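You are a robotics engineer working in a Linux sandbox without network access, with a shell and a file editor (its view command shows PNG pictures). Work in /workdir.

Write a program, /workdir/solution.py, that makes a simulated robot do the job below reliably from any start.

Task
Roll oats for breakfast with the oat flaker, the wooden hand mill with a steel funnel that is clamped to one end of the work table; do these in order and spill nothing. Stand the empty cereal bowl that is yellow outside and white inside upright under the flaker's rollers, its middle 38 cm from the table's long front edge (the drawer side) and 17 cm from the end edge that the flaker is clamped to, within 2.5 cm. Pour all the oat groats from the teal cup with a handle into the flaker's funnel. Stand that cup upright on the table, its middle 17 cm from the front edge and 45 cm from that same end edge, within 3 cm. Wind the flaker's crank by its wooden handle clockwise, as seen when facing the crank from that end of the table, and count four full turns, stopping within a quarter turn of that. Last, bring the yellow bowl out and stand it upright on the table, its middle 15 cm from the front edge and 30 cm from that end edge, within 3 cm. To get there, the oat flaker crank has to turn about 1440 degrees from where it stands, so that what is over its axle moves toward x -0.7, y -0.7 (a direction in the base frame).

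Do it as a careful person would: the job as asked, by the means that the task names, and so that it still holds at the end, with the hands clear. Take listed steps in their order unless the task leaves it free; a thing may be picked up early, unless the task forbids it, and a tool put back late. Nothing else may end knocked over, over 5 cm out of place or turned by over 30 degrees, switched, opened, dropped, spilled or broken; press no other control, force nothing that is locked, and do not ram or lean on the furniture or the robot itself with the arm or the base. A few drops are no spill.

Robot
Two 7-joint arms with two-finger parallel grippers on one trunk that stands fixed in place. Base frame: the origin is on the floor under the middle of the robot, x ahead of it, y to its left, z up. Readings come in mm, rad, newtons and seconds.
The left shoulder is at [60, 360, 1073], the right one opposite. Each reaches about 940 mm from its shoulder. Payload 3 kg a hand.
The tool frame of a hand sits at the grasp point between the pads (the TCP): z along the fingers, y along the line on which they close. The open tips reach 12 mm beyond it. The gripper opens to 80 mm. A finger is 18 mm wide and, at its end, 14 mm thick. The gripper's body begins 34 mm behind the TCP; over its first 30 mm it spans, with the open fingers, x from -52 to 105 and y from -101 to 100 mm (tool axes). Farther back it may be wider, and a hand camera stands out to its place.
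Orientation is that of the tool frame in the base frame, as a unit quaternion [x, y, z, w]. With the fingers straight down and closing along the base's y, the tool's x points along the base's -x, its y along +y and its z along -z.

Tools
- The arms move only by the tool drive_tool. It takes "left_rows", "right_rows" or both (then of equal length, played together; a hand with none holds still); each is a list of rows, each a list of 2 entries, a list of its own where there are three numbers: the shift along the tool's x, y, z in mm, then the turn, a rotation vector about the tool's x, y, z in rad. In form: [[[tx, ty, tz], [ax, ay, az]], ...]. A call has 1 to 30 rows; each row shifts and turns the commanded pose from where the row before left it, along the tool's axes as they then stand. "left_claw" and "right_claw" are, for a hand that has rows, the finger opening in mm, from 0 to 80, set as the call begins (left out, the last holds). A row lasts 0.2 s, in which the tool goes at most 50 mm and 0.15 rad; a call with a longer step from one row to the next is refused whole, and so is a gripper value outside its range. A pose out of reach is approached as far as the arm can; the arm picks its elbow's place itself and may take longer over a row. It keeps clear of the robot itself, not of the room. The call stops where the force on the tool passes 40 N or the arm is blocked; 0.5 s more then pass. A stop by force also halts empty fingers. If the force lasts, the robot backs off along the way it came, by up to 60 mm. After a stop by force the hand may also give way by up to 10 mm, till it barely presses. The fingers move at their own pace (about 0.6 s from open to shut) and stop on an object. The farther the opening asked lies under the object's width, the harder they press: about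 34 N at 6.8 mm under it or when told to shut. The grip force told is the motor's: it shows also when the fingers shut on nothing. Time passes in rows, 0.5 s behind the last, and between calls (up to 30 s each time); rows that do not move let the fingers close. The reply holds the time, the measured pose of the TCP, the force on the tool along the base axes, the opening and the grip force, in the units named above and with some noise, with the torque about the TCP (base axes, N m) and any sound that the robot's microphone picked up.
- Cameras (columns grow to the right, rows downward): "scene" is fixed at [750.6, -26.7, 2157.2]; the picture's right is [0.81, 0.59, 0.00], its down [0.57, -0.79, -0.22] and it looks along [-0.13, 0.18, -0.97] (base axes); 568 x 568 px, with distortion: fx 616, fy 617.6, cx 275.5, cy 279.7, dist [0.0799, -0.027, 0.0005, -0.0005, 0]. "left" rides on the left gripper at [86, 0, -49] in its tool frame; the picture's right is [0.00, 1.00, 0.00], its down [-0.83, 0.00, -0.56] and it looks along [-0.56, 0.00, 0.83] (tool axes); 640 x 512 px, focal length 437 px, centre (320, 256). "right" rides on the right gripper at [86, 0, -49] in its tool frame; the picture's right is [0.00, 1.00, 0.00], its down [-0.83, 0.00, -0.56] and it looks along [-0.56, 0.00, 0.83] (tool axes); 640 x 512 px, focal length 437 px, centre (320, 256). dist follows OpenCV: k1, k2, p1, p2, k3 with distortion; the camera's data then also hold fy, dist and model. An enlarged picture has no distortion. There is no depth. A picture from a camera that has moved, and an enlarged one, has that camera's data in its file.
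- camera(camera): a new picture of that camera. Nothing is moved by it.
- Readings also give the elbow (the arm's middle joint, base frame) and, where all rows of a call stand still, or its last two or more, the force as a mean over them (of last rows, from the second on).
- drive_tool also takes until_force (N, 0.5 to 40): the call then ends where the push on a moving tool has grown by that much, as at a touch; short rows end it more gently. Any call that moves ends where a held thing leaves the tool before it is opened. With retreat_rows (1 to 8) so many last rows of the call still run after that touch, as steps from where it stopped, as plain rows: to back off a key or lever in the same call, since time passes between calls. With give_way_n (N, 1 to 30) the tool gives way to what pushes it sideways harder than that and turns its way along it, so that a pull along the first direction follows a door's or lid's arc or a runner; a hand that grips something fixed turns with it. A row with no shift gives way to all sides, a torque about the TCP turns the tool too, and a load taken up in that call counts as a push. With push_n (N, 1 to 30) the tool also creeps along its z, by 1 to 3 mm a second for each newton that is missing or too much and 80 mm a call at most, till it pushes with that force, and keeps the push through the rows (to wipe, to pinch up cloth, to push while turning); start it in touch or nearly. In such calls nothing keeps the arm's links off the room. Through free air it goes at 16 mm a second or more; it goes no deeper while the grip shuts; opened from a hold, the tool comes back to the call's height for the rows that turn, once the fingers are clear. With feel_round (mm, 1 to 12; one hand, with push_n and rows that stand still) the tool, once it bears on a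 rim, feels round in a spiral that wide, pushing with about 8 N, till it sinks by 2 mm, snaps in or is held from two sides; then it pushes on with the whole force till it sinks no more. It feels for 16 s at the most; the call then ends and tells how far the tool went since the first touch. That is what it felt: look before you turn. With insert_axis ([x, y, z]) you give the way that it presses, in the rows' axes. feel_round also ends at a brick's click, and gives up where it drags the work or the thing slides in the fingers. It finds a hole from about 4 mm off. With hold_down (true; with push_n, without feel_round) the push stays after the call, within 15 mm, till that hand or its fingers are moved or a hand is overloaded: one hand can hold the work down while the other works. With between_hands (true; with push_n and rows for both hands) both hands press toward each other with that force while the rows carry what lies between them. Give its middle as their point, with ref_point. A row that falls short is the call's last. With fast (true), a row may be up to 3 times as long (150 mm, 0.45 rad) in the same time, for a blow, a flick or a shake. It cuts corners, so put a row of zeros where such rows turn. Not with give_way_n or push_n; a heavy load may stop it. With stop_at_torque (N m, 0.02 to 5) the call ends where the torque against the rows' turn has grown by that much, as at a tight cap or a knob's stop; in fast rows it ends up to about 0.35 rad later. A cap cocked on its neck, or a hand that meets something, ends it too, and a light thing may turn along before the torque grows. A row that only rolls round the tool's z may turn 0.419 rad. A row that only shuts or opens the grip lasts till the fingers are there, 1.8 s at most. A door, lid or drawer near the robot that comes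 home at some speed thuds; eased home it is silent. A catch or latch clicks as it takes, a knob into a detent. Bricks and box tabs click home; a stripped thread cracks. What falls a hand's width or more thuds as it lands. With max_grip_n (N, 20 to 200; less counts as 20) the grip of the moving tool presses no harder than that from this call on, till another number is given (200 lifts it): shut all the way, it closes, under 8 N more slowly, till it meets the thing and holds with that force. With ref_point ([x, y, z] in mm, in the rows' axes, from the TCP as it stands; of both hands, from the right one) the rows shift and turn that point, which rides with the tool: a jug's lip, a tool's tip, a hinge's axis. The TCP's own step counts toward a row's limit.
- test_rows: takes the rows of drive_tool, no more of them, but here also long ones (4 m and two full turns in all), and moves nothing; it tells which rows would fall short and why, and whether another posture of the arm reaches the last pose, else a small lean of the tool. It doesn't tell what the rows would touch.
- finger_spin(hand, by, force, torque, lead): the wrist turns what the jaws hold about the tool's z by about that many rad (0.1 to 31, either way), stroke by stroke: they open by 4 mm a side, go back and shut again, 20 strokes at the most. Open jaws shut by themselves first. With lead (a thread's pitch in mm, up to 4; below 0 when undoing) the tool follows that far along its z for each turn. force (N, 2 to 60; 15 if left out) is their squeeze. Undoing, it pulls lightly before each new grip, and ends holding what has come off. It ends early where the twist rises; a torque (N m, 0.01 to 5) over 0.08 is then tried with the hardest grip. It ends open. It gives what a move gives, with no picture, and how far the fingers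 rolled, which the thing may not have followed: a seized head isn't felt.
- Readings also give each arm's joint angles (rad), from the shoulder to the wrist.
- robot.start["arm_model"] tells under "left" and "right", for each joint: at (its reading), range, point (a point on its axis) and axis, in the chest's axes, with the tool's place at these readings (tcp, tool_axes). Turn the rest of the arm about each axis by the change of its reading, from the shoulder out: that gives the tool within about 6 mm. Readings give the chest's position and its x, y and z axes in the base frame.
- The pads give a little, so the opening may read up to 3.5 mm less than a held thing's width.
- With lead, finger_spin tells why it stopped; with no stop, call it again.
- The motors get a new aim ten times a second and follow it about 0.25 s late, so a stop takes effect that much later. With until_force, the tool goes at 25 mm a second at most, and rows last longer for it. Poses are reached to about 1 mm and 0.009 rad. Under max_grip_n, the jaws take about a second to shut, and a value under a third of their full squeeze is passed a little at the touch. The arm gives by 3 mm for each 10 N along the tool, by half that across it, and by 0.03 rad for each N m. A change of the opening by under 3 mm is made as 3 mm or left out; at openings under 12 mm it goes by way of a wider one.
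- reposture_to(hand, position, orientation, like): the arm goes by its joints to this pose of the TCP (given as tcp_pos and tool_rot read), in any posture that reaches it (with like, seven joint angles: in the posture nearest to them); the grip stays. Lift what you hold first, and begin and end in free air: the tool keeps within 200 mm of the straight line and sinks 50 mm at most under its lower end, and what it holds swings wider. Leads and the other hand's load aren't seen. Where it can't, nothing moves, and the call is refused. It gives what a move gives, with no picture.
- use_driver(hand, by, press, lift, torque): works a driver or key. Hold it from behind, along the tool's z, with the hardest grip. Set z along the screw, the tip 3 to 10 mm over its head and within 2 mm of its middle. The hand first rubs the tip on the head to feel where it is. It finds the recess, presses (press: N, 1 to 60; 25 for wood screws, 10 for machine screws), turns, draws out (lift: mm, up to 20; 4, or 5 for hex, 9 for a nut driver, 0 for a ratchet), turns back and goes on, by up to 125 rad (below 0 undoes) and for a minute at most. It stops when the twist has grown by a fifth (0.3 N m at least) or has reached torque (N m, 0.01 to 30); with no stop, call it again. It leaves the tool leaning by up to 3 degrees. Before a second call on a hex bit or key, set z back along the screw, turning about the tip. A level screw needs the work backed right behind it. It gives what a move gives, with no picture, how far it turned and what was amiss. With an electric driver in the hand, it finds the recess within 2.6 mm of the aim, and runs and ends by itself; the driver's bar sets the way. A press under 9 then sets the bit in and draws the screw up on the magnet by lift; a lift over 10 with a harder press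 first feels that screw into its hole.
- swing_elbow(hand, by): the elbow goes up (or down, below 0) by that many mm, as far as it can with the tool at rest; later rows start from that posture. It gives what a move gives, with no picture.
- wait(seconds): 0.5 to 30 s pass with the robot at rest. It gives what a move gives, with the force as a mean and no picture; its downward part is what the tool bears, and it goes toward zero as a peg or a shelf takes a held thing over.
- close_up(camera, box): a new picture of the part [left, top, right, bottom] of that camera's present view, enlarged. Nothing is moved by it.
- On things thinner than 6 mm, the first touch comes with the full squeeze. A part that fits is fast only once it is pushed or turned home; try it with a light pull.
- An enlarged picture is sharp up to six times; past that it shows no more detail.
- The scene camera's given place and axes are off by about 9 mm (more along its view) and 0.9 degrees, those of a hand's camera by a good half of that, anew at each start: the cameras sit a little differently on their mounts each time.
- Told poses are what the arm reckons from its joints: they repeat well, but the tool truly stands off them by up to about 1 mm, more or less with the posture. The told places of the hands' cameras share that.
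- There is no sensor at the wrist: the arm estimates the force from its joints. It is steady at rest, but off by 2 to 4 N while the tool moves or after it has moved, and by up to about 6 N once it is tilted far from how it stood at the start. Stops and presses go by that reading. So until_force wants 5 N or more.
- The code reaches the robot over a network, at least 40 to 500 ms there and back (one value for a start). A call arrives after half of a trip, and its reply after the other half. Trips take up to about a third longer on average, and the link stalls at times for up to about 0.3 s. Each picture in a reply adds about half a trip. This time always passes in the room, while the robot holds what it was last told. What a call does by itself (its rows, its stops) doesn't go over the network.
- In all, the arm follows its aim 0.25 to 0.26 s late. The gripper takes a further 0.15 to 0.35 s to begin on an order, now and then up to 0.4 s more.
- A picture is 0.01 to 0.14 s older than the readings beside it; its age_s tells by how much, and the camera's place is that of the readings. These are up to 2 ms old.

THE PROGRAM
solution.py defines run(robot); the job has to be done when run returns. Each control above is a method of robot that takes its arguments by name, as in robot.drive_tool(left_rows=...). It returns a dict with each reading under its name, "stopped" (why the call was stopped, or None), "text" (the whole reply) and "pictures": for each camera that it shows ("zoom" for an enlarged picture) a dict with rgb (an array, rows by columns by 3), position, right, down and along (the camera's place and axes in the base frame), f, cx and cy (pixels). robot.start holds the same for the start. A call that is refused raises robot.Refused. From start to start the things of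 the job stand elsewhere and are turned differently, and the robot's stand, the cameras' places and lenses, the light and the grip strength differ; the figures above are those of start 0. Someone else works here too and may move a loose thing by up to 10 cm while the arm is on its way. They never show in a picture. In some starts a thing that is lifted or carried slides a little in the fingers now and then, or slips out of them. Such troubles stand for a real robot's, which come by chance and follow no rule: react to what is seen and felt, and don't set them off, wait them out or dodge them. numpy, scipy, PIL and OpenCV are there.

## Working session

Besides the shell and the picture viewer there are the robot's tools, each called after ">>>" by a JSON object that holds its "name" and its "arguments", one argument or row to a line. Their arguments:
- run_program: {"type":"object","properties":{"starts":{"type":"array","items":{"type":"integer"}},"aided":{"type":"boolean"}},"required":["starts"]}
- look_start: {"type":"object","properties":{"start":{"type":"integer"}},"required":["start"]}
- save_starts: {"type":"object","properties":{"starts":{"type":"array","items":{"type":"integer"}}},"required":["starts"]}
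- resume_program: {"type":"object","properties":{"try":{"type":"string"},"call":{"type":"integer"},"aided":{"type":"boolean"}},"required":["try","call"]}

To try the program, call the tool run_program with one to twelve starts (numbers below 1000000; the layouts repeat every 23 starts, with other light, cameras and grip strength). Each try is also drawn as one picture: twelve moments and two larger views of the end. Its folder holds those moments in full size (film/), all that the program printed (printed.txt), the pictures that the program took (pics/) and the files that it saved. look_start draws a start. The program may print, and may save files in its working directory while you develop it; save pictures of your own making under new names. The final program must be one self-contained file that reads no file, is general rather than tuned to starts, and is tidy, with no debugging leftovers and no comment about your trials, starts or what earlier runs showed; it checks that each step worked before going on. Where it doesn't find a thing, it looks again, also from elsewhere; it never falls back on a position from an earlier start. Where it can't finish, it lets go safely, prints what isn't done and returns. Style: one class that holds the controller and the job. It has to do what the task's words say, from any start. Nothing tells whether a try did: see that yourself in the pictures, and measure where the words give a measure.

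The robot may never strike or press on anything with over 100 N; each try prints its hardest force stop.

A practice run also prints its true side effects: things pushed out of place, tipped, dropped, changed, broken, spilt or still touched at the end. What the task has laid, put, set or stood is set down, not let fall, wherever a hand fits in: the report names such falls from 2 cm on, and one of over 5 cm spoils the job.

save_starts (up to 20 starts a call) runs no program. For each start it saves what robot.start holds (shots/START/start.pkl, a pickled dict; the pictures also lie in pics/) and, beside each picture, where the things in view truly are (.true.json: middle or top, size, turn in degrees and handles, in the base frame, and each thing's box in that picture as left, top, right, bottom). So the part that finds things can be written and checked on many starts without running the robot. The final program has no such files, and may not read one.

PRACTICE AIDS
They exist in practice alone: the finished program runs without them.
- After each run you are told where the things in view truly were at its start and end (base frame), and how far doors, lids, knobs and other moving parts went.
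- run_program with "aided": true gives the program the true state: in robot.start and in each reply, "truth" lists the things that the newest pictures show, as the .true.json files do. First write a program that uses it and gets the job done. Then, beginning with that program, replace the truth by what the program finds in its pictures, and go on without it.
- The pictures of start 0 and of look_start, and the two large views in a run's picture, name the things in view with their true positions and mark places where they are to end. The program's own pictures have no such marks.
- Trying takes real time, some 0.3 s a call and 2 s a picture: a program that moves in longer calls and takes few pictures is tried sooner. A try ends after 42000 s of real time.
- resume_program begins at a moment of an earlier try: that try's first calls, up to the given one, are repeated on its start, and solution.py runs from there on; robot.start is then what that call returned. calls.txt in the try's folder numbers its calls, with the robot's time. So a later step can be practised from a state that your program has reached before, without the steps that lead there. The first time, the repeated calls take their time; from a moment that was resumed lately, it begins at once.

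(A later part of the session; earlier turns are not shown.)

```bash
cd /workdir; sed -n 92,130p dev/p2_class.py; cat dev/p4_see.py
```

```text
        cylinders = [(*self.flaker[:2], FUNNEL_RADIUS + 1, 260, FUNNEL_TOP)]
        for kind, pose in self.things.items():
            if kind not in ignore:
                cylinders.append((*pose[:2, 3], RADIUS[kind] + 1, 0, HEIGHT[kind]))
                if kind == "cup":
                    cylinders += [(*apply(pose, U * out)[:2], 12, 0, 66) for out in (48, 70)]
        other = HANDS[1 - HANDS.index(hand)]
        middles, radii = self.body(other, self.joints(other)[None])
        tool, points, axes = (part[0] for part in self.forward(other, self.joints(other)[None]))
        foot = points[1] + np.vstack([np.outer((-65, 0, 65), axes[1]), np.outer((-90, -180), UP)])
        balls = np.vstack([np.c_[middles[0], radii + 15][radii > 50], np.c_[foot, [62] * 5], [*tool[:3, 3], 130]])
        return np.array(boxes, np.float32), np.array(cylinders, np.float32), balls

    def clearance(self, hand, joints, obstacles, opening=80.0, load=None):
        """For each posture, the least gap to the obstacles and to the arm's own foot."""
        middles, radii = self.body(hand, joints, opening, load)
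        boxes, cylinders, balls = obstacles
        x, y, z = np.moveaxis(middles.astype(np.float32), 2, 0)

        def square_gap(box):
            return sum(np.maximum(np.maximum(low - at, at - high), 0) ** 2
                       for low, high, at in zip(*box, (x, y, z)))

        gap = np.full(x.shape, np.inf, np.float32)
        for box in boxes:
            gap = np.minimum(gap, square_gap(box))
        for cx, cy, radius, bottom, top in cylinders:
            gap = np.minimum(gap, np.maximum(np.hypot(x - cx, y - cy) - radius, 0) ** 2
                             + np.maximum(np.maximum(bottom - z, z - top), 0) ** 2)
        gap = np.sqrt(gap)
        large = radii > 20
        to_other = norm(middles[:, large, None] - balls[:, :3], axis=3) - balls[:, 3]
        gap[:, large] = np.minimum(gap[:, large], to_other.min(2))
        sx, sy, sz = self.shoulder(hand)
        foot = np.hypot(np.hypot(x - sx, y - sy), np.maximum(z - sz, 0)) - 110
        gap[:, 6:] = np.minimum(gap[:, 6:], foot[:, 6:])
        own = len(radii) - (0 if load is None else len(load[1]))
        over_table = (np.sqrt(square_gap(TABLE_BOX)) - radii)[:, :own]
        return np.minimum((gap - radii).min(1), 1.5 * over_table.min(1))
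    # ---- Seeing ----

    def view(self, name, picture=None):
        """A camera's picture as layers that bring out the things, with the camera's data."""
        picture = picture or self.robot.camera(camera=name)["pictures"][name]
        rgb = cv2.GaussianBlur(np.asarray(picture["rgb"], np.float32), (0, 0), 0.7) + 8
        red, green, blue = cv2.split(rgb)
        total = red + green + blue
        told = aim(picture["position"], np.array(picture["along"]), np.array(picture["right"]))
        view = dict(name=name, told=told, focal=np.array([picture["f"], picture.get("fy", picture["f"])]),
                    centre=np.array([picture["cx"], picture["cy"]]) - 0.5, dist=picture.get("dist", (0, 0)),
                    colour=np.log(rgb), light=np.log(total), blue=np.log(blue),
                    teal=(np.minimum(green, blue) - red) / (total + 30), grey=(blue - red) / (blue + red))
        if name in HANDS:
            view["opening"] = self.width(name)
            view["pads"] = view["light"].copy()
            hidden = np.zeros(total.shape, np.uint8)
            for side in (-1, 1):
                corners = [[x, side * (view["opening"] / 2 + y), z] for x in (-12, 12)
                           for y, z in ((-2, 15), (17, 15), (-2, -25), (30, -25))]
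                outline = self.pixels(view, apply(self.owner_pose(view, "hand"), np.array(corners)))
                cv2.fillConvexPoly(hidden, cv2.convexHull(outline.astype(np.int32)), 1)
            for layer in ("colour", "light", "blue", "teal", "grey"):
                view[layer][hidden > 0] = np.nan
        return view

    def eye(self, view):
        """The camera's true pose, as far as it is known."""
        return inv(self.table) @ view["told"] @ self.mounts[view["name"]]

    def owner_pose(self, view, owner):
        """The pose of the table, of the flaker, or of the hand that took the picture."""
        if owner == "hand":
            return inv(self.table) @ view["told"] @ inv(CAMERA)
        return shift(self.flaker) if owner == "flaker" else np.eye(4)

    def pixels(self, view, points):
        local = apply(inv(self.eye(view)), points)
        flat = local[..., :2] / np.maximum(local[..., 2:], 1e-3)
        square = np.minimum((flat ** 2).sum(-1, keepdims=True), 2)
        flat = flat * (1 + view["dist"][0] * square + view["dist"][1] * square ** 2)
        return np.clip(flat * view["focal"] + view["centre"], -2000, 2000).astype(np.float32)

    def sample(self, view, layer, points):
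        """A layer's values where the points show; NaN where they are not in sight."""
        where = self.pixels(view, points).reshape(-1, points.shape[-2], 2)
        parts = [cv2.remap(view[layer], where[first:first + 30000], None, cv2.INTER_LINEAR,
                           borderMode=cv2.BORDER_CONSTANT, borderValue=(np.nan,) * 4)
                 for first in range(0, len(where), 30000)]
        return np.concatenate(parts).reshape(points.shape[:-1] + view[layer].shape[2:])

    def contrast(self, view, layer, points, across, full):
        """For each point, by what share of full the layer drops from -across to +across."""
        drop = self.sample(view, layer, points - across) - self.sample(view, layer, points + across)
        return np.clip((norm(drop, axis=-1) if layer == "colour" else drop) / full, -0.3, 1)

    def pad_edges(self, view):
        """Edges of the dark finger pads: points, the way into the dark, and the way along."""
        edges = []
        for side in (-1, 1):
            back = side * (view["opening"] / 2 + PAD_THICKNESS)
            edges += [([PAD_SIDE, back, z], -side * V, UP) for z in np.linspace(PAD_HEEL + 2, PAD_TIP - 2, 7)]
            edges += [([PAD_SIDE, back - side * y, PAD_TIP], -UP, V) for y in np.linspace(2, 7, 5)]
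        return np.array(edges, float).transpose(1, 0, 2)

    def table_edges(self, view):
        """The table's edges near its corner, the lower ones too where they show: points, out and along."""
        eye = self.eye(view)[:3, 3]
        edges = []
        for along, out, lengths in ((U, -V, np.arange(30, 700, 25)), (V, -U, np.arange(30, 330, 15))):
            for depth in (0, TABLE_THICKNESS) if eye @ out > 0 else (0,):
                edges += [(along * length - UP * depth, out, along) for length in lengths]
        return np.array(edges).transpose(1, 0, 2)

    @staticmethod
    def funnel_edges():
        """The funnel's rim, on the flaker: points, out and along."""
        out = level(np.arange(40) * 9 * DEG)
        return np.array([out * FUNNEL_RADIUS + UP * FUNNEL_TOP, out, np.cross(UP, out)])

    @staticmethod
    def hub_edges():
        """The outline of the crank's steel hub, on the flaker: points, out and along."""
        out = np.roll(level(np.arange(24) * 15 * DEG), 1, axis=1)
        return np.array([HUB_FACE + out * HUB_RADIUS, out, np.cross(U, out)])

    def find_pads(self, views):
        """Set a hand camera's place by where the hand's own finger pads show."""
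        name = views[0]["name"]
        for reach, step in ((21, 1.6), (2, 0.5)):
            offsets = grid(reach, step, 3)
            score = 0
            for view in views:
                points, across, _ = self.pad_edges(view)
                hand = self.owner_pose(view, "hand")
                moved = apply(hand, points) - (offsets @ self.eye(view)[:3, :3].T)[:, None]
                score += share(self.contrast(view, "pads", moved, across @ hand[:3, :3].T * step, 0.6), 1.0)
            self.mounts[name] = self.mounts[name] @ shift(offsets[score.argmax()])
            if step > 1:
                quality = score.max() / len(views)
        return quality

    def find_funnel(self, view, near, reach):
        """The likeliest places of the flaker, by the funnel's dark steel disc, with their scores."""
        rim, out, _ = self.funnel_edges()[:, ::2]
        places = near + grid(reach, 4 if reach > 100 else 2)
        edge = share(self.contrast(view, "grey", places[:, None] + rim, out * 4.5, 0.2), 0.8)
        places, edge = places[edge > 0.3], edge[edge > 0.3]
        if not len(places):
            return []
        inside = self.sample(view, "light", places[:, None] + np.vstack([rim - out * 14, rim - out * 32]))
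        around = np.nan_to_num(self.sample(view, "light", places[:, None] + rim + out * 25), nan=6).mean(1)
        score = edge * np.minimum(((inside < around[:, None]).mean(1) + 0.1) / 0.6, 1)
        found = []
        for index in np.argsort(-score)[:300]:
            if all(norm(places[index] - place) > 40 for _, place in found):
                found.append((score[index], places[index]))
        return found[:3]

    def aim_by_funnel(self, view):
        """Turn a camera on its mount till the funnel shows where it is known to be."""
        for _, place in self.find_funnel(view, self.flaker, 70)[:1]:
            seen, known = apply(inv(self.eye(view)), np.array([place, self.flaker]) + UP * FUNNEL_TOP)
            self.mounts[view["name"]] = self.mounts[view["name"]] @ turn(np.cross(seen, known) / (seen @ known))

    def find_heading(self, views):
        """Turn the table's frame about the flaker till its edges lie on those in the pictures."""
        angles = np.arange(-20, 20.1, 0.4) * DEG
        turns = np.array([shift(self.flaker) @ turn(UP, angle) @ shift(-self.flaker) for angle in angles])
        score = 0
        for view in views:
            points, out, _ = self.table_edges(view)
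            score += np.nansum(self.contrast(view, "colour", apply(turns, points), out * 7, 0.35), 1)
        self.table = self.table @ turns[score.argmax()]

    def sight_edges(self, view, owner, layer, edges, reach):
        """Rays from the camera to the strongest steps of a layer within reach across the edges."""
        points, across, along = edges
        pose = self.owner_pose(view, owner)
        offsets = np.linspace(-reach, reach, 41)
        length = {"table": 8.0, "flaker": 2.0, "hand": 0.4}[owner]
        spots = points[:, None] + across[:, None] * offsets[:, None]
        profile = sum(self.sample(view, layer, apply(pose, spots + along[:, None] * length * side))
                      for side in (-1, -0.5, 0, 0.5, 1)) / 5
        drop = profile[:, :-4] - profile[:, 4:]
        drop = norm(drop, axis=-1) if layer == "colour" else drop
        seen = np.isfinite(drop).all(1)
        found = spots[seen, drop[seen].argmax(1) + 2]
        rays = apply(inv(self.eye(view)) @ pose, found)
        return view, owner, points[seen], along[seen], rays / norm(rays, axis=1, keepdims=True)

    def adjust(self, views):
        """Fit the table, the flaker's seat and the cameras' mounts to the edges in the pictures.
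        Returns for the table, the flaker and the hands what share of their edges then fits."""
        def misses(values, sights):
            self.table = shift(values[:3] + UP * TABLE_HEIGHT) @ turn(UP, values[3])
            self.flaker = FLAKER_SEAT + [*values[4:6], 0]
            for name, error in zip(self.mounts, values[6:].reshape(3, 6)):
                self.mounts[name] = shift(error[:3]) @ turn(error[3:])
            result = []
            for view, owner, points, along, rays in sights:
                local = inv(self.eye(view)) @ self.owner_pose(view, owner)
                normal = np.cross(apply(local, points), along @ local[:3, :3].T)
                result.append((normal * rays).sum(1) / norm(normal, axis=1) * view["focal"][0])
            return result

        spread = np.r_[1e4, 1e4, 1, 10, 1, 2, 6, 6, 12, [0.6 * DEG] * 3, ([3, 3, 6] + [0.35 * DEG] * 3) * 2]
        values = np.concatenate([self.table[:3, 3] - UP * TABLE_HEIGHT, [heading(self.table[:, 0])],
                                 (self.flaker - FLAKER_SEAT)[:2]]
                                + [np.r_[mount[:3, 3], Rotation.from_matrix(mount[:3, :3]).as_rotvec()]
                                   for mount in self.mounts.values()])
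        for reach in (14, 8, 5):
            sights = []
            for view in views:
                sights.append(self.sight_edges(view, "table", "colour", self.table_edges(view), reach))
                if self.faces(view, FUNNEL_TOP * UP, UP):
                    sights.append(self.sight_edges(view, "flaker", "grey", self.funnel_edges(), reach * 0.7))
                if self.faces(view, HUB_FACE, -U):
                    sights.append(self.sight_edges(view, "flaker", "grey", self.hub_edges(), reach * 0.6))
                if view["name"] in HANDS:
                    sights.append(self.sight_edges(view, "hand", "pads", self.pad_edges(view), 2))
            values = least_squares(
                lambda x: np.r_[np.arcsinh(np.concatenate(misses(x, sights))) / 2, x / spread],
                values, x_scale=np.minimum(spread, np.r_[5, 5, 5, DEG, [10] * 20]), max_nfev=30).x
            result = misses(values, sights)
        return {owner: np.mean(np.abs(np.concatenate(
            [[9]] + [miss for miss, sight in zip(result, sights) if sight[1] == owner])) < 2)
            for owner in ("table", "flaker", "hand")}

    def faces(self, view, point, normal):
        """Whether the camera looks squarely enough at a round part of the flaker to see its outline."""
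        way = self.eye(view)[:3, 3] - self.flaker - point
        return way @ normal > 0.84 * norm(way)

    def find_crank(self, view):
        """The crank's angle, by both edges of its bent steel arm, and how well they show."""
        length = np.linspace(16, 84, 16)
        middle = np.c_[np.full(16, 7.0), np.abs(length - 50) * 0.26 - 13, -length]
        points, across = np.vstack([middle + 5 * V, middle - 5 * V]), np.repeat([2.5 * V, -2.5 * V], 16, 0)
        angles = self.crank_angle + np.arange(-180, 180) * DEG
        scores = []
        for angle in angles:
            pose = shift(self.flaker + HUB_FACE) @ turn(U, angle)
            edges = self.contrast(view, "colour", apply(pose, points), across @ pose[:3, :3].T, 0.5)
            scores.append(share(edges, 0.8))
        scores = smooth_round(scores)
        return angles[scores.argmax()], scores.max()

    def rim_score(self, view, kind, poses, width):
        """How well the bowl's or the cup's rim shows with the thing at each of these poses."""
        out = level(np.arange(36) * 10 * DEG)
        top, across = UP * HEIGHT[kind], out @ poses[0, :3, :3].T * width
        if kind == "bowl":
            return self.contrast(view, "blue", apply(poses, top + out * BOWL_WHITE), across, 0.45)
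        outline = self.contrast(view, "teal", apply(poses, top + out * RADIUS["cup"]), across, 0.22)
        mouth = self.contrast(view, "light", apply(poses, top + out * CUP_MOUTH), -across, 0.5)
        rim, around = (self.sample(view, "teal", apply(poses, top + out * radius)) for radius in (32.5, 45))
        mouth *= np.clip(np.maximum(rim / 0.04, (rim - around) / 0.12), 0, 1)
        return np.maximum(outline, mouth)

    def search(self, view, kind, near, reach, least):
        """The best place for a thing within reach of a pose, shifted level, and its score.
        least is the share of the rim that has to be in sight for a full score."""
        best, scores = near, []
        for span, step, width in ((reach, 4 if reach > 150 else 2, 3.0), (4, 0.5, 1.2)):
            poses = np.tile(best, (len(grid(span, step)), 1, 1))
            poses[:, :3, 3] += grid(span, step)
            scores.append(share(self.rim_score(view, kind, poses, width), least))
            best = poses[scores[-1].argmax()]
        return best, scores[0].max()

    def handle_heading(self, view, cup):
        """The cup's pose turned about its axis to where its handle shows, if it shows."""
        poses = np.array([cup @ turn(UP, angle) for angle in np.arange(-180, 180, 2) * DEG])
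        middle, left, right = (self.sample(view, "teal", apply(poses, CUP_HANDLE + V * side)).clip(-0.1, 0.1)
                               for side in (0, 11, -11))
        scores = smooth_round(np.nansum(np.maximum(middle - np.maximum(left, right), 0), 1))
        return poses[scores.argmax()] if scores.max() > 0.1 else cup

    def rim_steps(self):
        """How sharply the hand's picture changes across the held cup's rim, by sectors of it."""
        hand, _, grip = self.held
        out = level(np.arange(72) * 5 * DEG)[:, None]
        points = UP * HEIGHT["cup"] + out * (RADIUS["cup"] + np.arange(-15, 15, 0.25))[:, None]
        profile = self.sample(self.view(hand), "colour", apply(self.pose(hand) @ grip, points))
        return np.minimum(norm(np.diff(profile, axis=1), axis=2), 0.25).reshape(12, 6, -1)

    def slide(self, before):
        """How far the held cup's rim has moved in the hand's picture, in mm, since it showed as before."""
        both = np.array([before, self.rim_steps()])
        both = both[:, np.isfinite(both).all(0).mean((1, 2)) > 0.6]
        before, now = np.nan_to_num(both - np.nanmean(both, (2, 3), keepdims=True))
        shifts = np.arange(-48, 49)
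        matches = [(before * np.roll(now, by, 2)).sum((1, 2)) for by in shifts]
        return np.median(np.abs(shifts[np.argmax(matches, 0)])) / 4

    def groats_in(self, view, cup):
        """What share of the cup's inside, as far as it shows, is brown and not teal."""
        ring = level(np.arange(24) * 15 * DEG)
        points = np.vstack([ring * radius + UP * height for radius, height in
                            ((8, 6), (16, 6), (24, 6), (27, 15), (28, 25), (29, 35), (30, 45), (30, 55))])
        eye = apply(inv(cup), self.eye(view)[:3, 3])
        at_mouth = points + (eye - points) * ((HEIGHT["cup"] - points[:, 2:]) / (eye[2] - points[:, 2:]))
        teal = self.sample(view, "teal", apply(cup, points[norm(at_mouth[:, :2], axis=1) < CUP_MOUTH - 3]))
        return (teal < -0.1).sum() / max(np.isfinite(teal).sum(), 1)
```

```bash
cd /workdir; cat dev/p5_job.py
```

```text
    # ---- Looking about ----

    def look_at(self, hand, target, distance, slopes, headings=range(0, 360, 45)):
        """Point a hand's camera at a target from where the arm does so with ease. Returns a list
        with the view, or an empty one."""
        options = []
        for slope, ahead, roll in product(slopes, headings, range(0, 360, 60)):
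            along = np.cos(slope * DEG) * level(ahead * DEG) - np.sin(slope * DEG) * UP
            eye = aim(target - along * distance, along, level((ahead - 90) * DEG)) @ turn(UP, roll * DEG)
            options.append(dict(pose=eye @ inv(CAMERA)))
        for plan in self.plans_from(hand, options)[:4]:
            if self.travel(hand, plan["first"]):
                return [self.view(hand)]
        return []

    def glances(self, target):
        """Views of the table round a target: one more, from another place, whenever it is asked for."""
        self.rest()
        yield self.view("scene")
        for offset, hand in product((0 * U, 200 * U, 150 * V, -150 * V), HANDS):
            self.rest(HANDS[1 - HANDS.index(hand)])
            yield from self.look_at(hand, target + offset, 560, (60, 75, 90))

    def look_at_crank(self):
        """A view of the crank from the table's end, as a list with the view or an empty one."""
        for hand in HANDS[::-1]:
            views = self.look_at(hand, self.flaker + HUB_FACE, 220, (0, 12, 24), (-20, 0, 20))
            if views:
                return views
        return []

    def survey(self):
        """Find the flaker and the table's edges, and with them the errors of the cameras' places."""
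        pictures = self.robot.start["pictures"]
        views = []
        for hand in HANDS:
            wide = self.view(hand, pictures[hand])
            self.set_fingers(hand, 40)
            self.find_pads([wide, self.view(hand)])
            views.append(self.view(hand))
        for view in chain([self.view("scene", pictures["scene"])], self.glances(self.flaker)):
            guess = self.table
            for score, place in self.find_funnel(view, self.flaker, 480):
                self.table = guess @ shift(place - self.flaker)
                if score > 0.4 and self.survey_from_near(views):
                    return
                self.table, self.flaker = guess, FLAKER_SEAT.copy()
        raise RuntimeError("the flaker is not to be seen")

    def survey_from_near(self, views):
        """Look at what may be the flaker and at the table's corner. Returns whether all fits."""
        self.rest("right")
        above = self.look_at("left", self.flaker + UP * FUNNEL_TOP, 320, (66, 78, 90))
        found = self.find_funnel(above[0], self.flaker, 80) if above else []
        if not found or found[0][0] < 0.5:
            return False
        self.table = self.table @ shift(found[0][1] - self.flaker)
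        self.rest("left")
        views = views + above + [self.view("scene")]
        self.aim_by_funnel(views[-1])
        views += self.look_at("right", np.array([180, 140, 0]), 560, (60, 75, 90))
        self.rest("right")
        self.find_heading(views)
        self.adjust(views)
        views += self.look_at_crank()
        return min(self.adjust(views).values()) > 0.4

    def locate(self):
        """Find where the bowl and the cup stand now."""
        missing = list(RADIUS)
        for view in self.glances(WORK_MIDDLE):
            missing = [kind for kind in missing if not self.sight(view, kind, shift(WORK_MIDDLE), 400)]
            if not missing:
                return self.rest()
        raise RuntimeError(f"the {missing[0]} is not to be seen standing on the table")

    def sight(self, view, kind, near, reach, least=0.6):
        """Note where a view shows a thing, and return whether it does. A hand's camera sees more
        exactly than the scene's, which counts only where it shows that the thing has moved."""
        pose, score = self.search(view, kind, near, reach, least)
        if score < 0.55:
            return False
        if kind == "cup":
            pose = self.handle_heading(view, pose)
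        if view["name"] == "scene":
            before, self.from_afar[kind] = self.from_afar.get(kind), pose
            if before is not None and (apart(kind, pose, before) < 7 or apart(kind, pose, self.things[kind]) < 12):
                return True
        self.things[kind] = pose
        return True

    # ---- Handling the bowl and the cup ----

    def grasp(self, hand, kind):
        """Shut the fingers. Returns whether they hold something as wide as the thing."""
        self.set_fingers(hand, 0)
        return self.holds(hand, kind)

    def holds(self, hand, kind):
        return not self.empty(hand) and abs(self.width(hand) - WIDTH[kind]) < 7

    def empty(self, hand):
        """Whether the fingers have shut on nothing."""
        return self.width(hand) < 1.2

    def withdraw(self, hand, kind):
        """Let go and draw the hand back along its fingers. Fingers that have lost the thing stay
        shut, as they may be inside it."""
        if not self.empty(hand):
            self.set_fingers(hand, OPENING[kind])
        self.held = None
        self.command[hand] = self.read_pose(hand)
        self.move(hand, [self.commanded(hand) @ shift(-STANDOFF * UP)], step=18)

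    def take(self, plan, kind):
        """Grasp a thing as planned, looking on the way whether it is still there."""
        hand, planned = plan["hand"], self.things[kind]
        self.set_fingers(hand, OPENING[kind])
        if not self.travel(hand, plan["first"]):
            return False
        for reach, least, back in ((130, 0.6, 45), (30, 0.35, 0)):
            there = self.sight(self.view(hand), kind, self.things[kind], reach, least)
            if not there or apart(kind, planned, self.things[kind]) > 18:
                self.move(hand, [plan["approach"][0] @ shift(-STANDOFF * UP)])
                return False
            grasp = self.things[kind] @ inv(plan["grip"])
            way = [grasp @ shift(-45 * UP), grasp @ shift(-back * UP)]
            if not self.move(hand, way, step=15, **({} if back else dict(until_force=10))):
                self.withdraw(hand, kind)
                return False
        if not self.grasp(hand, kind):
            self.withdraw(hand, kind)
            return False
        self.held = hand, kind, inv(self.pose(hand)) @ self.things[kind]
        return True

    def lift(self):
        """Lift the held thing off the table. Returns whether it is still in the fingers."""
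        hand, kind, _ = self.held
        self.move(hand, [shift(UP * CARRY_HEIGHT) @ self.commanded(hand)], step=10)
        if self.empty(hand):
            self.withdraw(hand, kind)
        return self.held is not None

    def set_down(self, spots):
        """Carry the held thing to the best of the spots, or else to a free one, and stand it there."""
        hand, kind, grip = self.held
        for _ in range(3):
            if self.empty(hand):
                return self.withdraw(hand, kind)
            here = self.plans_here(hand, grip=grip)
            plans = self.plan_carry(here, kind, spots) or self.plan_carry(here, kind, self.free_spots(kind))
            if plans and self.move(hand, plans[0]["carry"][:-1], step=22, swing=0.08) and not self.empty(hand):
                return self.lower(plans[0]["spot"])
        raise RuntimeError(f"there is no way to set the {kind} down")

    def lower(self, spot):
        """Lower the held thing onto a spot by touch, as it may have slid, let go and see where it stands."""
        hand, kind, grip = self.held
        for force in (6, 9, 12):
            self.move(hand, [shift(-UP * 20) @ spot @ inv(grip)], step=3, until_force=force)
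            if (self.pose(hand) @ grip)[2, 3] < 4 or self.empty(hand):
                break
        self.things[kind] = upright(self.pose(hand) @ grip)
        self.withdraw(hand, kind)
        self.sight(self.view(hand), kind, self.things[kind], 50)

    def transfer(self, kind, spots):
        """Move a thing to one of the spots. Returns whether either hand has a way to try it."""
        plan = self.best_plan(lambda hand: self.plan_carry(self.plan_pick(hand, kind), kind, spots))
        if plan and self.take(plan, kind) and self.lift():
            self.set_down(spots)
        return plan is not None

    def off_place(self, kind, place):
        return norm(apply(self.things[kind], CUP_MIDDLE * (kind == "cup")) - place)

    def stand(self, kind, place, within=10.0):
        """See to it that a thing stands at a place. What is in the way is moved aside, and what
        no hand can bring there at once goes by way of a free spot."""
        other = "cup" if kind == "bowl" else "bowl"
        for attempt in range(ATTEMPTS + 1):
            self.locate()
            if self.off_place(kind, place) < (within if attempt < 2 else 1.5 * within):
                return
            if attempt < ATTEMPTS and not self.transfer(kind, spots_at(kind, place)):
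                here = self.things[kind][:3, 3]
                near = min(self.off_place(other, here), self.off_place(other, place)) < 170
                if not (near and self.transfer(other, self.free_spots(other, shun=[(here, 170), (place, 170)]))
                        or self.transfer(kind, self.free_spots(kind, shun=[(here, 50)]))):
                    break
        raise RuntimeError(f"the {kind} could not be brought to its place")

    def stand_bowl_under(self):
        self.stand("bowl", BOWL_UNDER_ROLLERS, within=6.5)

    # ---- Pouring ----

    def pour(self):
        """Empty the cup into the funnel and stand it down again. If it cannot well be poured
        from where it stands, it is first stood where it can."""
        ends = spots_at("cup", CUP_PLACE) + self.free_spots("cup", cost=1.5)
        moves = 0
        for _ in range(ATTEMPTS):
            self.stand_bowl_under()
            plan = self.best_plan(lambda hand: self.plan_carry(
                self.plan_tip(self.plan_raise(self.plan_pick(hand, "cup", True))), "cup", ends))
            if plan is None or (plan["cost"] > EASY + 1 and not moves):
                moves += 1
                if self.transfer("cup", self.pouring_spots()) or plan is None and self.transfer(
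                        "cup", self.free_spots("cup", shun=[(self.things["cup"][:3, 3], 50)])):
                    continue
            if plan is None:
                break
            if not self.take(plan, "cup"):
                continue
            seat = self.rim_steps()
            if self.lift():
                emptied = self.bring_up(seat, ends) and self.tip_out(seat)
                self.set_down(ends if emptied else self.pouring_spots())
                if emptied:
                    return
        raise RuntimeError("the cup could not be emptied into the funnel")

    def sits_well(self, seat):
        """Whether the cup is still in the fingers, and about as it sat when it was grasped."""
        return self.holds(self.held[0], "cup") and self.slide(seat) < MOST_SLIDE

    def bring_up(self, seat, ends):
        """Raise the held cup over the funnel, to where it can be tipped. Returns whether it is there."""
        hand, _, grip = self.held
        plans = self.plan_carry(self.plan_tip(self.plan_raise(self.plans_here(hand, grip=grip))), "cup", ends)
        return bool(plans) and self.sits_well(seat) and self.move(hand, plans[0]["raise"], step=22, swing=0.08)

    def tip_out(self, seat):
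        """Tip the cup over the funnel, look into it and right it. Returns whether it is empty."""
        hand, _, grip = self.held
        for _ in range(3):
            plans = self.plan_tip(self.plans_here(hand, grip=grip))
            plan = next((plan for plan in plans if self.follows(hand, plan["tip"])), None)
            if plan is None or not self.sits_well(seat):
                return False

            def tilted(start, end):
                return [self.pouring_pose(*plan["lip"], tilt) @ inv(grip)
                        for tilt in np.linspace(start, end, int(abs(end - start) / (5 * DEG)) + 2)]

            if not (self.move(hand, tilted(0, 70 * DEG), step=12) and
                    self.move(hand, tilted(70 * DEG, POUR_TILT), swing=0.03)):
                self.move(hand, [plan["upright"]], step=12, swing=0.08)
                return False
            self.state.update(self.robot.wait(seconds=2))
            self.move(hand, tilted(POUR_TILT, 80 * DEG))
            emptied = not self.empty(hand) and self.groats_in(self.view(hand), self.pose(hand) @ grip) < 0.08
            self.move(hand, tilted(80 * DEG, 0) + [plan["upright"]])
            if emptied:
                return True
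        return False

    # ---- Winding ----

    def see_crank(self):
        """Look how the crank stands, counting whole turns as they are known."""
        for _ in range(2):
            self.rest()
            for view in self.look_at_crank():
                angle, score = self.find_crank(view)
                if score > 0.5:
                    self.crank_angle = angle
                    return
        raise RuntimeError("the crank is not to be seen")

    def bowl_stays(self):
        """Look whether the bowl, as far as it shows, is still under the rollers."""
        self.sight(self.view("scene"), "bowl", self.things["bowl"], 120)
        return self.off_place("bowl", BOWL_UNDER_ROLLERS) < 10

    def wind(self):
        """Wind the crank by its turns, taking the handle anew for each stroke."""
        self.see_crank()
        goal = self.crank_angle + CRANK_TURNS * 2 * np.pi
        for _ in range(2 * ATTEMPTS):
            self.stand_bowl_under()
            plan = self.best_plan(lambda hand: self.plan_crank(hand, goal))
            if plan is None:
                break
            hand = plan["hand"]
            self.set_fingers(hand, OPENING["crank"])
            if not self.travel(hand, plan["first"]):
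                continue
            if self.move(hand, plan["approach"], step=15, give=7):
                self.strokes(hand, plan["holds"][0], goal)
            self.withdraw(hand, "crank")
            self.see_crank()
            if self.crank_angle > goal - 25 * DEG:
                return
        raise RuntimeError("the crank could not be wound all the way")

    def strokes(self, hand, hold, goal):
        """Wind on towards the goal for as long as this hand can and the bowl stays under the rollers."""
        while self.crank_angle < goal - 10 * DEG:
            plans = self.plan_strokes(self.plans_here(hand, holds=[hold]), goal)
            if not plans or not self.bowl_stays():
                return
            hold = plans[0]["holds"][1]
            if not self.stroke(hand, self.crank_stroke(*self.stroke_ends(goal)[:2], *hold)):
                return

    def stroke(self, hand, way):
        """Take the handle, wind it along the way and let go. Returns whether all went well."""
        if not (self.move(hand, way[:1], step=15, swing=0.14, give=7) and self.grasp(hand, "crank")):
            return False
        wound = self.move(hand, way[1:], swing=0.14, give=9) and self.holds(hand, "crank")
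        _, aside, up = apply(self.pose(hand), 4 * UP) - self.flaker - CRANK_CENTRE
        self.crank_angle += wrap(np.arctan2(aside, -up) - self.crank_angle)
        self.set_fingers(hand, OPENING["crank"])
        return wound

    # ---- The job ----

    def bring_out(self):
        """Stand the bowl at its last place, and see that the cup still stands at its own."""
        for kind, place in (("cup", CUP_PLACE), ("bowl", BOWL_PLACE)) * 2:
            self.stand(kind, place)

    def let_go(self):
        """Stand down what is still held, on a free spot or else straight below, and draw back."""
        if self.held:
            hand, kind, grip = self.held
            thing = self.pose(hand) @ grip
            plans = self.plan_carry(self.plans_here(hand, grip=grip), kind, self.free_spots(kind))
            if plans and self.move(hand, plans[0]["carry"][:-1], step=22, swing=0.08):
                self.lower(plans[0]["spot"])
            elif min(thing[:2, 3]) > 30 and thing[2, 3] < 120:
                self.lower(upright(thing))
        if not self.held:
            for hand in HANDS:
                if self.holds(hand, "crank"):
                    self.withdraw(hand, "crank")
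            self.rest()

    def run(self):
        """Do the steps in their order; where one cannot be done, let go and say what is left."""
        steps = [("finding the table and the flaker", self.survey),
                 ("standing the bowl under the rollers", self.stand_bowl_under),
                 ("pouring the groats into the funnel", self.pour),
                 ("standing the cup at its place", lambda: self.stand("cup", CUP_PLACE)),
                 ("winding the crank", self.wind),
                 ("bringing the bowl out", self.bring_out)]
        for index, (_, step) in enumerate(steps):
            try:
                step()
            except (RuntimeError, self.robot.Refused) as trouble:
                print(f"Stopped: {trouble}. Not done: {'; '.join(name for name, _ in steps[index:])}.")
                with suppress(RuntimeError, self.robot.Refused):
                    self.let_go()
                return
        print("Done: the oats are rolled, and the cup and the bowl stand at their places.")


def run(robot):
    OatRoller(robot).run()
```

```bash
cd /workdir; cat dev/p9_log.py; cat dev/rl.py; cat dev/off15.py; cat dev/fake.py; cat dev/brief.py; cat dev/sub.py
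```

```text
# ======== dev logging ========
import pickle, sys, time, copy, traceback
np.set_printoptions(suppress=True, precision=1, linewidth=250)
LOG = []
def dprint(*a): LOG.append(' '.join(map(str, a)))
class Proxy:
    def __init__(s, robot):
        s.r = robot; s.start = robot.start; s.Refused = robot.Refused; s.n = 0; s.truth = {}; s.fresh = set(); s.take(robot.start); s.log = []
        s.T = None
        if 'work table' in s.truth:
            s.T = shift(s.truth['work table']['top']) @ turn(UP, -45 * DEG) @ shift([-950, -400, 0])
    def take(s, rep):
        if rep.get('truth') and rep.get('pictures'):
            s.fresh = set()
            for t in rep['truth']: s.truth[t['name']] = t; s.fresh.add(t['name'])
    def __getattr__(s, name):
        f = getattr(s.r, name)
        def call(**k):
            s.n += 1
            try: rep = f(**k)
            except s.Refused as e:
                dprint(f'   #{s.n} {name} REFUSED {e}'); raise
            s.take(rep)
            s.log.append((s.n, name, k, {a: b for a, b in rep.items() if a not in ('pictures', 'text')}))
            extra = [l for l in rep['text'].split('\n') if not l.startswith(('left', 'right', 'chest', 'time', 'stops so far'))] if name in ('drive_tool', 'reposture_to', 'wait') else []
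            if extra: dprint(f"   #{s.n} t{rep.get('time_s')} {name}", ' | '.join(extra)[:230])
            return rep
        return call
def pose_s(P):
    return '(%.1f,%.1f,%.1f h%.0f t%.1f)' % (*P[:3, 3], heading(P[:, 0]) / DEG, np.arccos(min(P[2, 2], 1)) / DEG)
class Dev(OatRoller):
    snaps = []; depth = 0
    def tru(s, kind, P):
        R = s.robot; name = {'bowl': 'cereal bowl', 'cup': 'groat scoop'}[kind]
        if R.T is None or name not in R.truth: return ''
        t = R.truth[name]; c = apply(inv(R.T), np.array(t['centre'], float))
        mine = apply(inv(R.T) @ s.table @ P, np.array([23.5, 0, 35]) if kind == 'cup' else np.array([0, 0, 29.8]))
        return f" TRUE{'' if name in R.fresh else '(old)'} {c} h{wrap((t['yaw'] + 225) * DEG) / DEG:.0f} t{t['tilt']} ERR {mine - c}"
    def say(s, *a):
        dprint(f"#{s.robot.n} t{s.state['time_s']:.0f}", *a)
    def view(s, name, picture=None):
        given = picture is not None
        picture = picture or s.robot.camera(camera=name)['pictures'][name]
        v = super().view(name, picture)
        d = {k: copy.deepcopy(x) for k, x in s.__dict__.items() if k in ('table', 'flaker', 'mounts', 'things', 'held', 'crank_angle', 'command')}
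        d['state'] = {k: x for k, x in s.state.items() if k not in ('pictures', 'text', 'arm_model', 'truth')}
        s.snaps.append(dict(given=given, n=s.robot.n, name=name, by=[sys._getframe(i).f_code.co_name for i in range(1, 5)], self=d, truth=dict(s.robot.truth), fresh=set(s.robot.fresh),
                            picture={k: x for k, x in picture.items() if k != 'rgb'}))
        return v
    def adjust(s, views):
        r = super().adjust(views); out = ''
        if s.robot.T is not None:
            E = inv(s.robot.T) @ s.table; out = f'TABLE ERR {E[:3, 3]} {heading(E[:, 0]) / DEG:.2f} FLAKER ERR {apply(E, s.flaker) - FLAKER_SEAT}'
        s.say('adjust', len(views), {k: round(float(x), 2) for k, x in r.items()}, s.table[:3, 3], '%.2f' % (heading(s.table[:, 0]) / DEG), s.flaker, out); return r
    def find_funnel(s, *a):
        r = super().find_funnel(*a); s.say('funnel', a[0]['name'], [(round(float(q), 2), p[:2].tolist()) for q, p in r]); return r
    def search(s, view, kind, *a):
        P, q = super().search(view, kind, *a); s.q = q; s.P = P; return P, q
    def sight(s, view, kind, *a, **k):
        r = super().sight(view, kind, *a, **k)
        P = s.P if kind == 'bowl' or not r else shift(s.P[:3, 3]) @ turn(UP, heading(s.things[kind][:, 0]))
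        s.say('sight', view['name'], kind, r, '%.2f' % s.q, pose_s(P), s.tru(kind, P)); return r
    def peek(s, what):
        if s.robot.T is not None and s.held:
            hand, kind, grip = s.held; s.view('scene'); P = s.pose(hand) @ grip
            s.say('held', kind, what, 'w%.1f' % s.width(hand), pose_s(P), s.tru(kind, P))
    def lift(s):
        r = super().lift(); s.peek('lifted')
        if not r: s.say('LOST at lift')
        return r
    def lower(s, spot):
        s.peek('carried'); s.say('lower', 'w%.1f' % s.width(s.held[0])); super().lower(spot)
    def withdraw(s, hand, kind):
        if s.empty(hand): s.say('LOST', kind, pose_s(s.pose(hand)))
        elif s.held and kind != 'crank':
            z = (s.pose(hand) @ s.held[2])[2, 3]; s.say('release z%.1f' % z, 'SLID' if abs(z) > 6 else '')
        super().withdraw(hand, kind)
    def slide(s, b):
        r = super().slide(b); s.say('slide %.1f' % r, 'SLID' if r > 4 else ''); s.peek('slide'); return r
    def reposture(s, hand, joints):
        q = s.joints(hand); r = super().reposture(hand, joints)
        if not r: s.say('POSTURE', hand, np.round(q, 2).tolist(), np.round(joints, 2).tolist(), np.round(s.joints(hand), 2).tolist())
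        return r
    def bowl_stays(s):
        n = len(LOG); r = super().bowl_stays(); line = LOG[n:]; del LOG[n:]; s.bq = line[-1].split()[5:8]
        if not r: s.say('BOWL MOVED', line)
        return r
    def groats_in(s, *a):
        r = super().groats_in(*a); s.say('groats %.3f' % r); return r
    def find_crank(s, v):
        a, q = super().find_crank(v); s.say('crank seen', v['name'], '%.1f %.2f' % (a / DEG, q), s.robot.truth.get('oat flaker crank', {}).get('now')); return a, q
    def best_plan(s, planner):
        t = time.time(); p = super().best_plan(planner)
        s.say('plan', sys._getframe(1).f_code.co_name, p and (p['hand'], round(float(p['cost']), 2), pose_s(p['spot']) if 'spot' in p else np.round(np.array(p['holds']) / DEG).astype(int).tolist()), '%.0fs' % (time.time() - t)); return p
    def travel(s, hand, goal):
        r = super().travel(hand, goal); e = np.abs(s.joints(hand) - goal).max()
        if not r or e > 0.2: s.say('TRAVEL', hand, r, '%.2f' % e, sys._getframe(1).f_code.co_name)
        return r
    def move(s, hand, way, **k):
        r = super().move(hand, way, **k); by = sys._getframe(1).f_code.co_name
        if not r: s.say('move short' if by == 'lower' else 'MOVE SHORT', by, hand, (s.pose(hand) - way[-1])[:3, 3], s.state[hand + '_wrist_force'], 'w', s.width(hand))
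        if by == 'stroke' and len(way) > 1: s.last = f"off {(s.pose(hand) - way[-1])[:3, 3]} F {apply(turn(UP, 45 * DEG), np.array(s.state[hand + '_wrist_force']))} w {s.width(hand)}"
        return r
    def grasp(s, hand, kind):
        r = super().grasp(hand, kind); s.gw = s.width(hand)
        if kind != 'crank' or not r: s.say('grasp', hand, kind, r, s.width(hand), s.state[hand + '_grasp_force'], s.state[hand + '_wrist_force'])
        return r
    def plan_strokes(s, *a, **k):
        t = time.time(); p = super().plan_strokes(*a, **k)
        s.ps = p and '%.1f %s %d %.1fs' % (p[0]['cost'], np.round(p[0]['holds'][1] / DEG), len(p[0]['holds']) - 1, time.time() - t)
        if not p and sys._getframe(1).f_code.co_name == 'strokes': s.say('NO STROKE None')
        return p
    def route(s, hand, goal):
        t = time.time(); r = super().route(hand, goal)
        if time.process_time() - getattr(s, 'pt', 0) >= 0 and r is not None and s.drew != s.random.bit_generator.state['state']['state']: s.say('ROUTE drawn', hand, np.round(r, 1).tolist())
        s.drew = s.random.bit_generator.state['state']['state']; return r
    drew = np.random.default_rng(0).bit_generator.state['state']['state']
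    def stroke(s, *a):
        s.last = ''; r = super().stroke(*a); s.say('stroke', r, '%.1f' % (s.crank_angle / DEG), getattr(s, 'gw', 0), s.last, s.ps, 'bowl', *s.bq[1:2]); return r
    def tip_out(s, *a):
        r = super().tip_out(*a); s.say('tip_out', r); return r
    def follows(s, *a):
        r = super().follows(*a)
        if not r: s.say('NOT FOLLOWED')
        return r
def run(robot):
    t = time.time(); R = Proxy(robot); o = Dev(R)
    try: o.run()
    except Exception: print(traceback.format_exc())
    o.say('end', '%.0fs real' % (time.time() - t))
    open('dev.txt', 'w').write('\n'.join(LOG) + '\n')
    pickle.dump(dict(snaps=o.snaps, log=R.log, T=R.T, start={k: x for k, x in robot.start.items() if k != 'pictures'}), open('log.pkl', 'wb'))
import sys,json,pickle,glob,copy,time,os; sys.path.insert(0,'/workdir/dev')
import numpy as np
from PIL import Image
exec(''.join(open(f'/workdir/dev/{n}.py').read()+'\n' for n in('p0_head','p2_class','p3_move','p4_see','p5_job')))
np.set_printoptions(suppress=True,precision=1,linewidth=220)
class Rb: Refused=Exception
class Run:
    def __init__(s,d):
        s.d=d=d if '/' in d else '/workdir/runs/'+d
        L=pickle.load(open(d+'/log.pkl','rb')); s.__dict__.update(L)
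        s.files=sorted(f for f in glob.glob(d+'/pics/*.png') if '/000_' not in f); k=0
        for i,sn in enumerate(s.snaps):
            if sn.get('given',i in(0,3,6)): sn['file']=f"{d}/pics/000_{sn['name']}.png"
            else:
                sn['file']=s.files[k] if k<len(s.files) else None; k+=1
    def obj(s,i):
        r=Rb(); r.start=s.start; o=OatRoller(r); o.__dict__.update(copy.deepcopy(s.snaps[i]['self'])); return o
    def view(s,i,o):
        sn=s.snaps[i]; keep=o.state; o.state=sn['self']['state']
        rgb=np.array(Image.open(sn['file']).convert('RGB')); v=o.view(sn['name'],dict(sn['picture'],rgb=rgb)); v['rgb']=rgb; o.state=keep; return v
    def true(s,i,o,kind):
        t=s.snaps[i]['truth'][{'bowl':'cereal bowl','cup':'groat scoop'}[kind]]
        P=shift(t['centre'])@turn(UP,(t['yaw']+180)*DEG)@shift([-23.5,0,-35] if kind=='cup' else [0,0,-29.8])
        return inv(o.table)@P
def draw(o,v,sets,sc=2):
    im=cv2.resize(v['rgb'],None,fx=sc,fy=sc,interpolation=cv2.INTER_CUBIC)
    for pts,c in sets:
        for x,y in o.pixels(v,np.array(pts,float)): cv2.circle(im,(int((x+.5)*sc),int((y+.5)*sc)),max(1,sc//2+0),c,-1)
    return im
def sheet(ims,cols,out='/tmp/m.png',w=None):
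    h=max(i.shape[0] for i in ims); W=max(i.shape[1] for i in ims)
    S=np.zeros((h*((len(ims)+cols-1)//cols),W*cols,3),np.uint8)
    for k,i in enumerate(ims): S[k//cols*h:k//cols*h+i.shape[0],k%cols*W:k%cols*W+i.shape[1]]=i
    im=Image.fromarray(S)
    if w: im=im.resize((w,int(w*im.height/im.width)),Image.LANCZOS)
    im.save(out)
ring=level(np.arange(72)*5*DEG)
exec(open('/workdir/dev/rl.py').read())
R=Run('017_start130'); o=R.obj(len(R.snaps)-1); o.state.update(R.log[-3][3])
def show(o,hand,goal):
    t=time.time(); r=o.route(hand,goal); t=time.time()-t
    if r is None: print('NONE',t); return
    d=np.vstack([np.linspace(a,b,10) for a,b in zip(r,r[1:])]); print('%.1fs'%t,np.abs(np.diff(r,axis=0)).max(1),o.clearance(hand,d,o.obstacles(hand),o.width(hand)).round().astype(int).tolist())
for k in range(5): show(o,'left',REST)
R=Run('017_start107'); o=R.obj(len(R.snaps)-1); o.state.update([x for x in R.log if 'left_width' in x[3]][-1][3])
for h in HANDS:
    t=time.time(); P=o.plan_crank(h,8*np.pi); print(h,time.time()-t)
    for p in P[:40:8]:
        print(p['cost'],np.round(np.array(p['holds'])/DEG).tolist()); show(o,h,p['first'])
import sys,time; sys.path.insert(0,'/workdir/dev')
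import truth as TR, numpy as np
exec(''.join(open(f'/workdir/dev/{n}.py').read()+'\n' for n in('p0_head','p2_class','p3_move','p4_see','p5_job')))
np.set_printoptions(suppress=True,precision=1,linewidth=220)
class Rb:
    class Refused(Exception): pass
    def wait(s,**k): return {}
class Fake(OatRoller):
    def put(s,h,q):
        s.state[h+'_joint angles']=q; P=s.table@s.forward(h,q[None])[0][0]
        s.state[h+'_tcp_pos']=P[:3,3]; s.state[h+'_tool_rot']=Rotation.from_matrix(P[:3,:3]).as_quat(); s.command[h]=P; s.state['stopped']=None
    def survey(s):
        s.log=[]; s.mingap=99
        for h in HANDS: s.put(h,s.joints(h))
        s.rest('right')
        if not s.look_at("left", s.flaker + UP * FUNNEL_TOP, 320, (66, 78, 90)): s.log.append('NOLOOK1')
        s.rest('left')
        if not s.look_at("right", np.array([180, 140, 0]), 560, (60, 75, 90)): s.log.append('NOLOOK2')
        s.rest('right')
        if not s.look_at_crank(): s.log.append('NOLOOK3')
    def view(s,name,p=None): return dict(name=name)
    def sight(s,view,kind,*a,**k): s.things[kind]=s.true[kind].copy(); return True
    def reposture(s,h,q): s.put(h,q); return True
    def route(s,h,g):
        r=super().route(h,g)
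        if r is None: s.log.append('NOROUTE '+h+' '+sys._getframe(2).f_code.co_name)
        return r
    def set_fingers(s,h,w): s.state[h+'_width']=w
    def grasp(s,h,kind): s.state[h+'_width']=WIDTH[kind]; return True
    def move(s,h,way,step=30,swing=.1,give=5,**k):
        q=s.joints(h)[None]; P=s.commanded(h)
        for e in way:
            for T in steps_between(P[None],e[None],30,.14): q,miss=s.track(h,q,T,3)
            P=e
        s.put(h,q[0])
        if miss[0]>give: s.log.append('short '+sys._getframe(1).f_code.co_name)
        return miss[0]<give
    def lower(s,spot):
        h,kind,grip=s.held; s.move(h,[spot@inv(grip)])
        s.true[kind]=shift([*s.rng.normal(0,2,2),0])@spot; s.things[kind]=s.true[kind].copy(); s.withdraw(h,kind)
    def follows(s,*a): return True
    def rim_steps(s): return 0
    def slide(s,b): return 0
    def groats_in(s,*a): return 0
    def find_crank(s,v): return s.crank_angle,1
    def best_plan(s,pl):
        p=super().best_plan(pl); s.log.append(sys._getframe(1).f_code.co_name[:4]+(' %s%.1f'%(p['hand'][0],p['cost']) if p else ' NONE')); return p
def run1(seed):
    rng=np.random.default_rng(seed); d,t=TR.load(seed%23); r=Rb(); r.start=d; o=Fake(r); o.rng=rng
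    o.table=shift(t['corner'])@turn(UP,-45*DEG); Ti=inv(o.table)
    o.true={'bowl':shift(apply(Ti,t['bowl'])),'cup':shift(apply(Ti,t['cup']))@turn(UP,90*DEG)}
    if seed>=1000:   # another layout's stand
        o.table=shift(TR.load(int(rng.integers(23)))[1]['corner'])@turn(UP,-45*DEG)
    if seed>=23:     # moved by someone
        for kind in o.true:
            for k in range(100):
                P=shift(level(rng.uniform(0,7))*rng.uniform(30,100))@o.true[kind]; u,v=P[:2,3]; r_=RADIUS[kind]
                if min(u,v)>r_*.7 and norm((P-o.true['cup' if kind=='bowl' else 'bowl'])[:2,3])>125 and (v<270-r_ or u<395-r_) and v<400 and norm(P[:2,3]-[60,400])>130:
                    o.true[kind]=P; break
    head=f"{seed} stand {apply(o.table,FLAKER_SEAT)[:2].round()} bowl {o.true['bowl'][:2,3].round()} cup {o.true['cup'][:2,3].round()}"
    t0=time.time(); import io,contextlib; f=io.StringIO()
    with contextlib.redirect_stdout(f): o.run()
    print(head,'%.0fs'%(time.time()-t0),f.getvalue().strip()[:70].replace(': the oats are rolled, and the cup and the bowl stand at their pla',''),'|',', '.join(o.log),flush=True)
if __name__=='__main__':
    for s in map(int,sys.argv[1:]): run1(s)
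import sys,re,glob,numpy as np
# anomalies of runs
for d in sorted(glob.glob('/workdir/runs/'+sys.argv[1]+'_*'),key=lambda d:int(d.split('start')[-1])):
    L=open(d+'/dev.txt').read().split('\n'); print('==',d.split('/')[-1],L[-2]); mx={}
    for l in L:
        m=re.search(r'TRUE(\(old\))? \[(.*?)\] h(\S+) t(\S+) ERR \[(.*?)\]',l)
        if m:
            e=np.array(m[5].split(),float); tilt=float(m[4]); w=l.split()
            key=w[2]+' '+(w[3] if w[2]=='held' else 'scene' if w[3]=='scene' else 'hand')
            if not m[1]: mx[key]=max(mx.get(key,0),round(float(np.linalg.norm(e)),1))
            if ' False ' in l or (not m[1] and np.linalg.norm(e)>(14 if 'scene' in key else 7)) or tilt>7: print('  ',l[:170])
        elif re.search('False|SLID|LOST|MOVED|POSTURE|REFUSED|TRAVEL|SHORT|NOT|stops so|None|left the|fell|thud|sound|heard|Stopped',l) or ('groats' in l and not l.endswith('0.000')): print('  ',l[:210])
    print('   max',mx, 'plans',[' '.join(l.split()[3:6]).replace("'",'').replace('(','').replace(',','') for l in L if ' plan ' in l])
def sub(p,a,b):
    p='/workdir/dev/'+p+'.py'; s=open(p).read(); assert s.count(a)==1,(p,a,s.count(a)); open(p,'w').write(s.replace(a,b))
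def between(p,a,b,new):
    p='/workdir/dev/'+p+'.py'; s=open(p).read(); i=s.index(a); j=s.index(b,i) if b else len(s); open(p,'w').write(s[:i]+new+s[j:])
```

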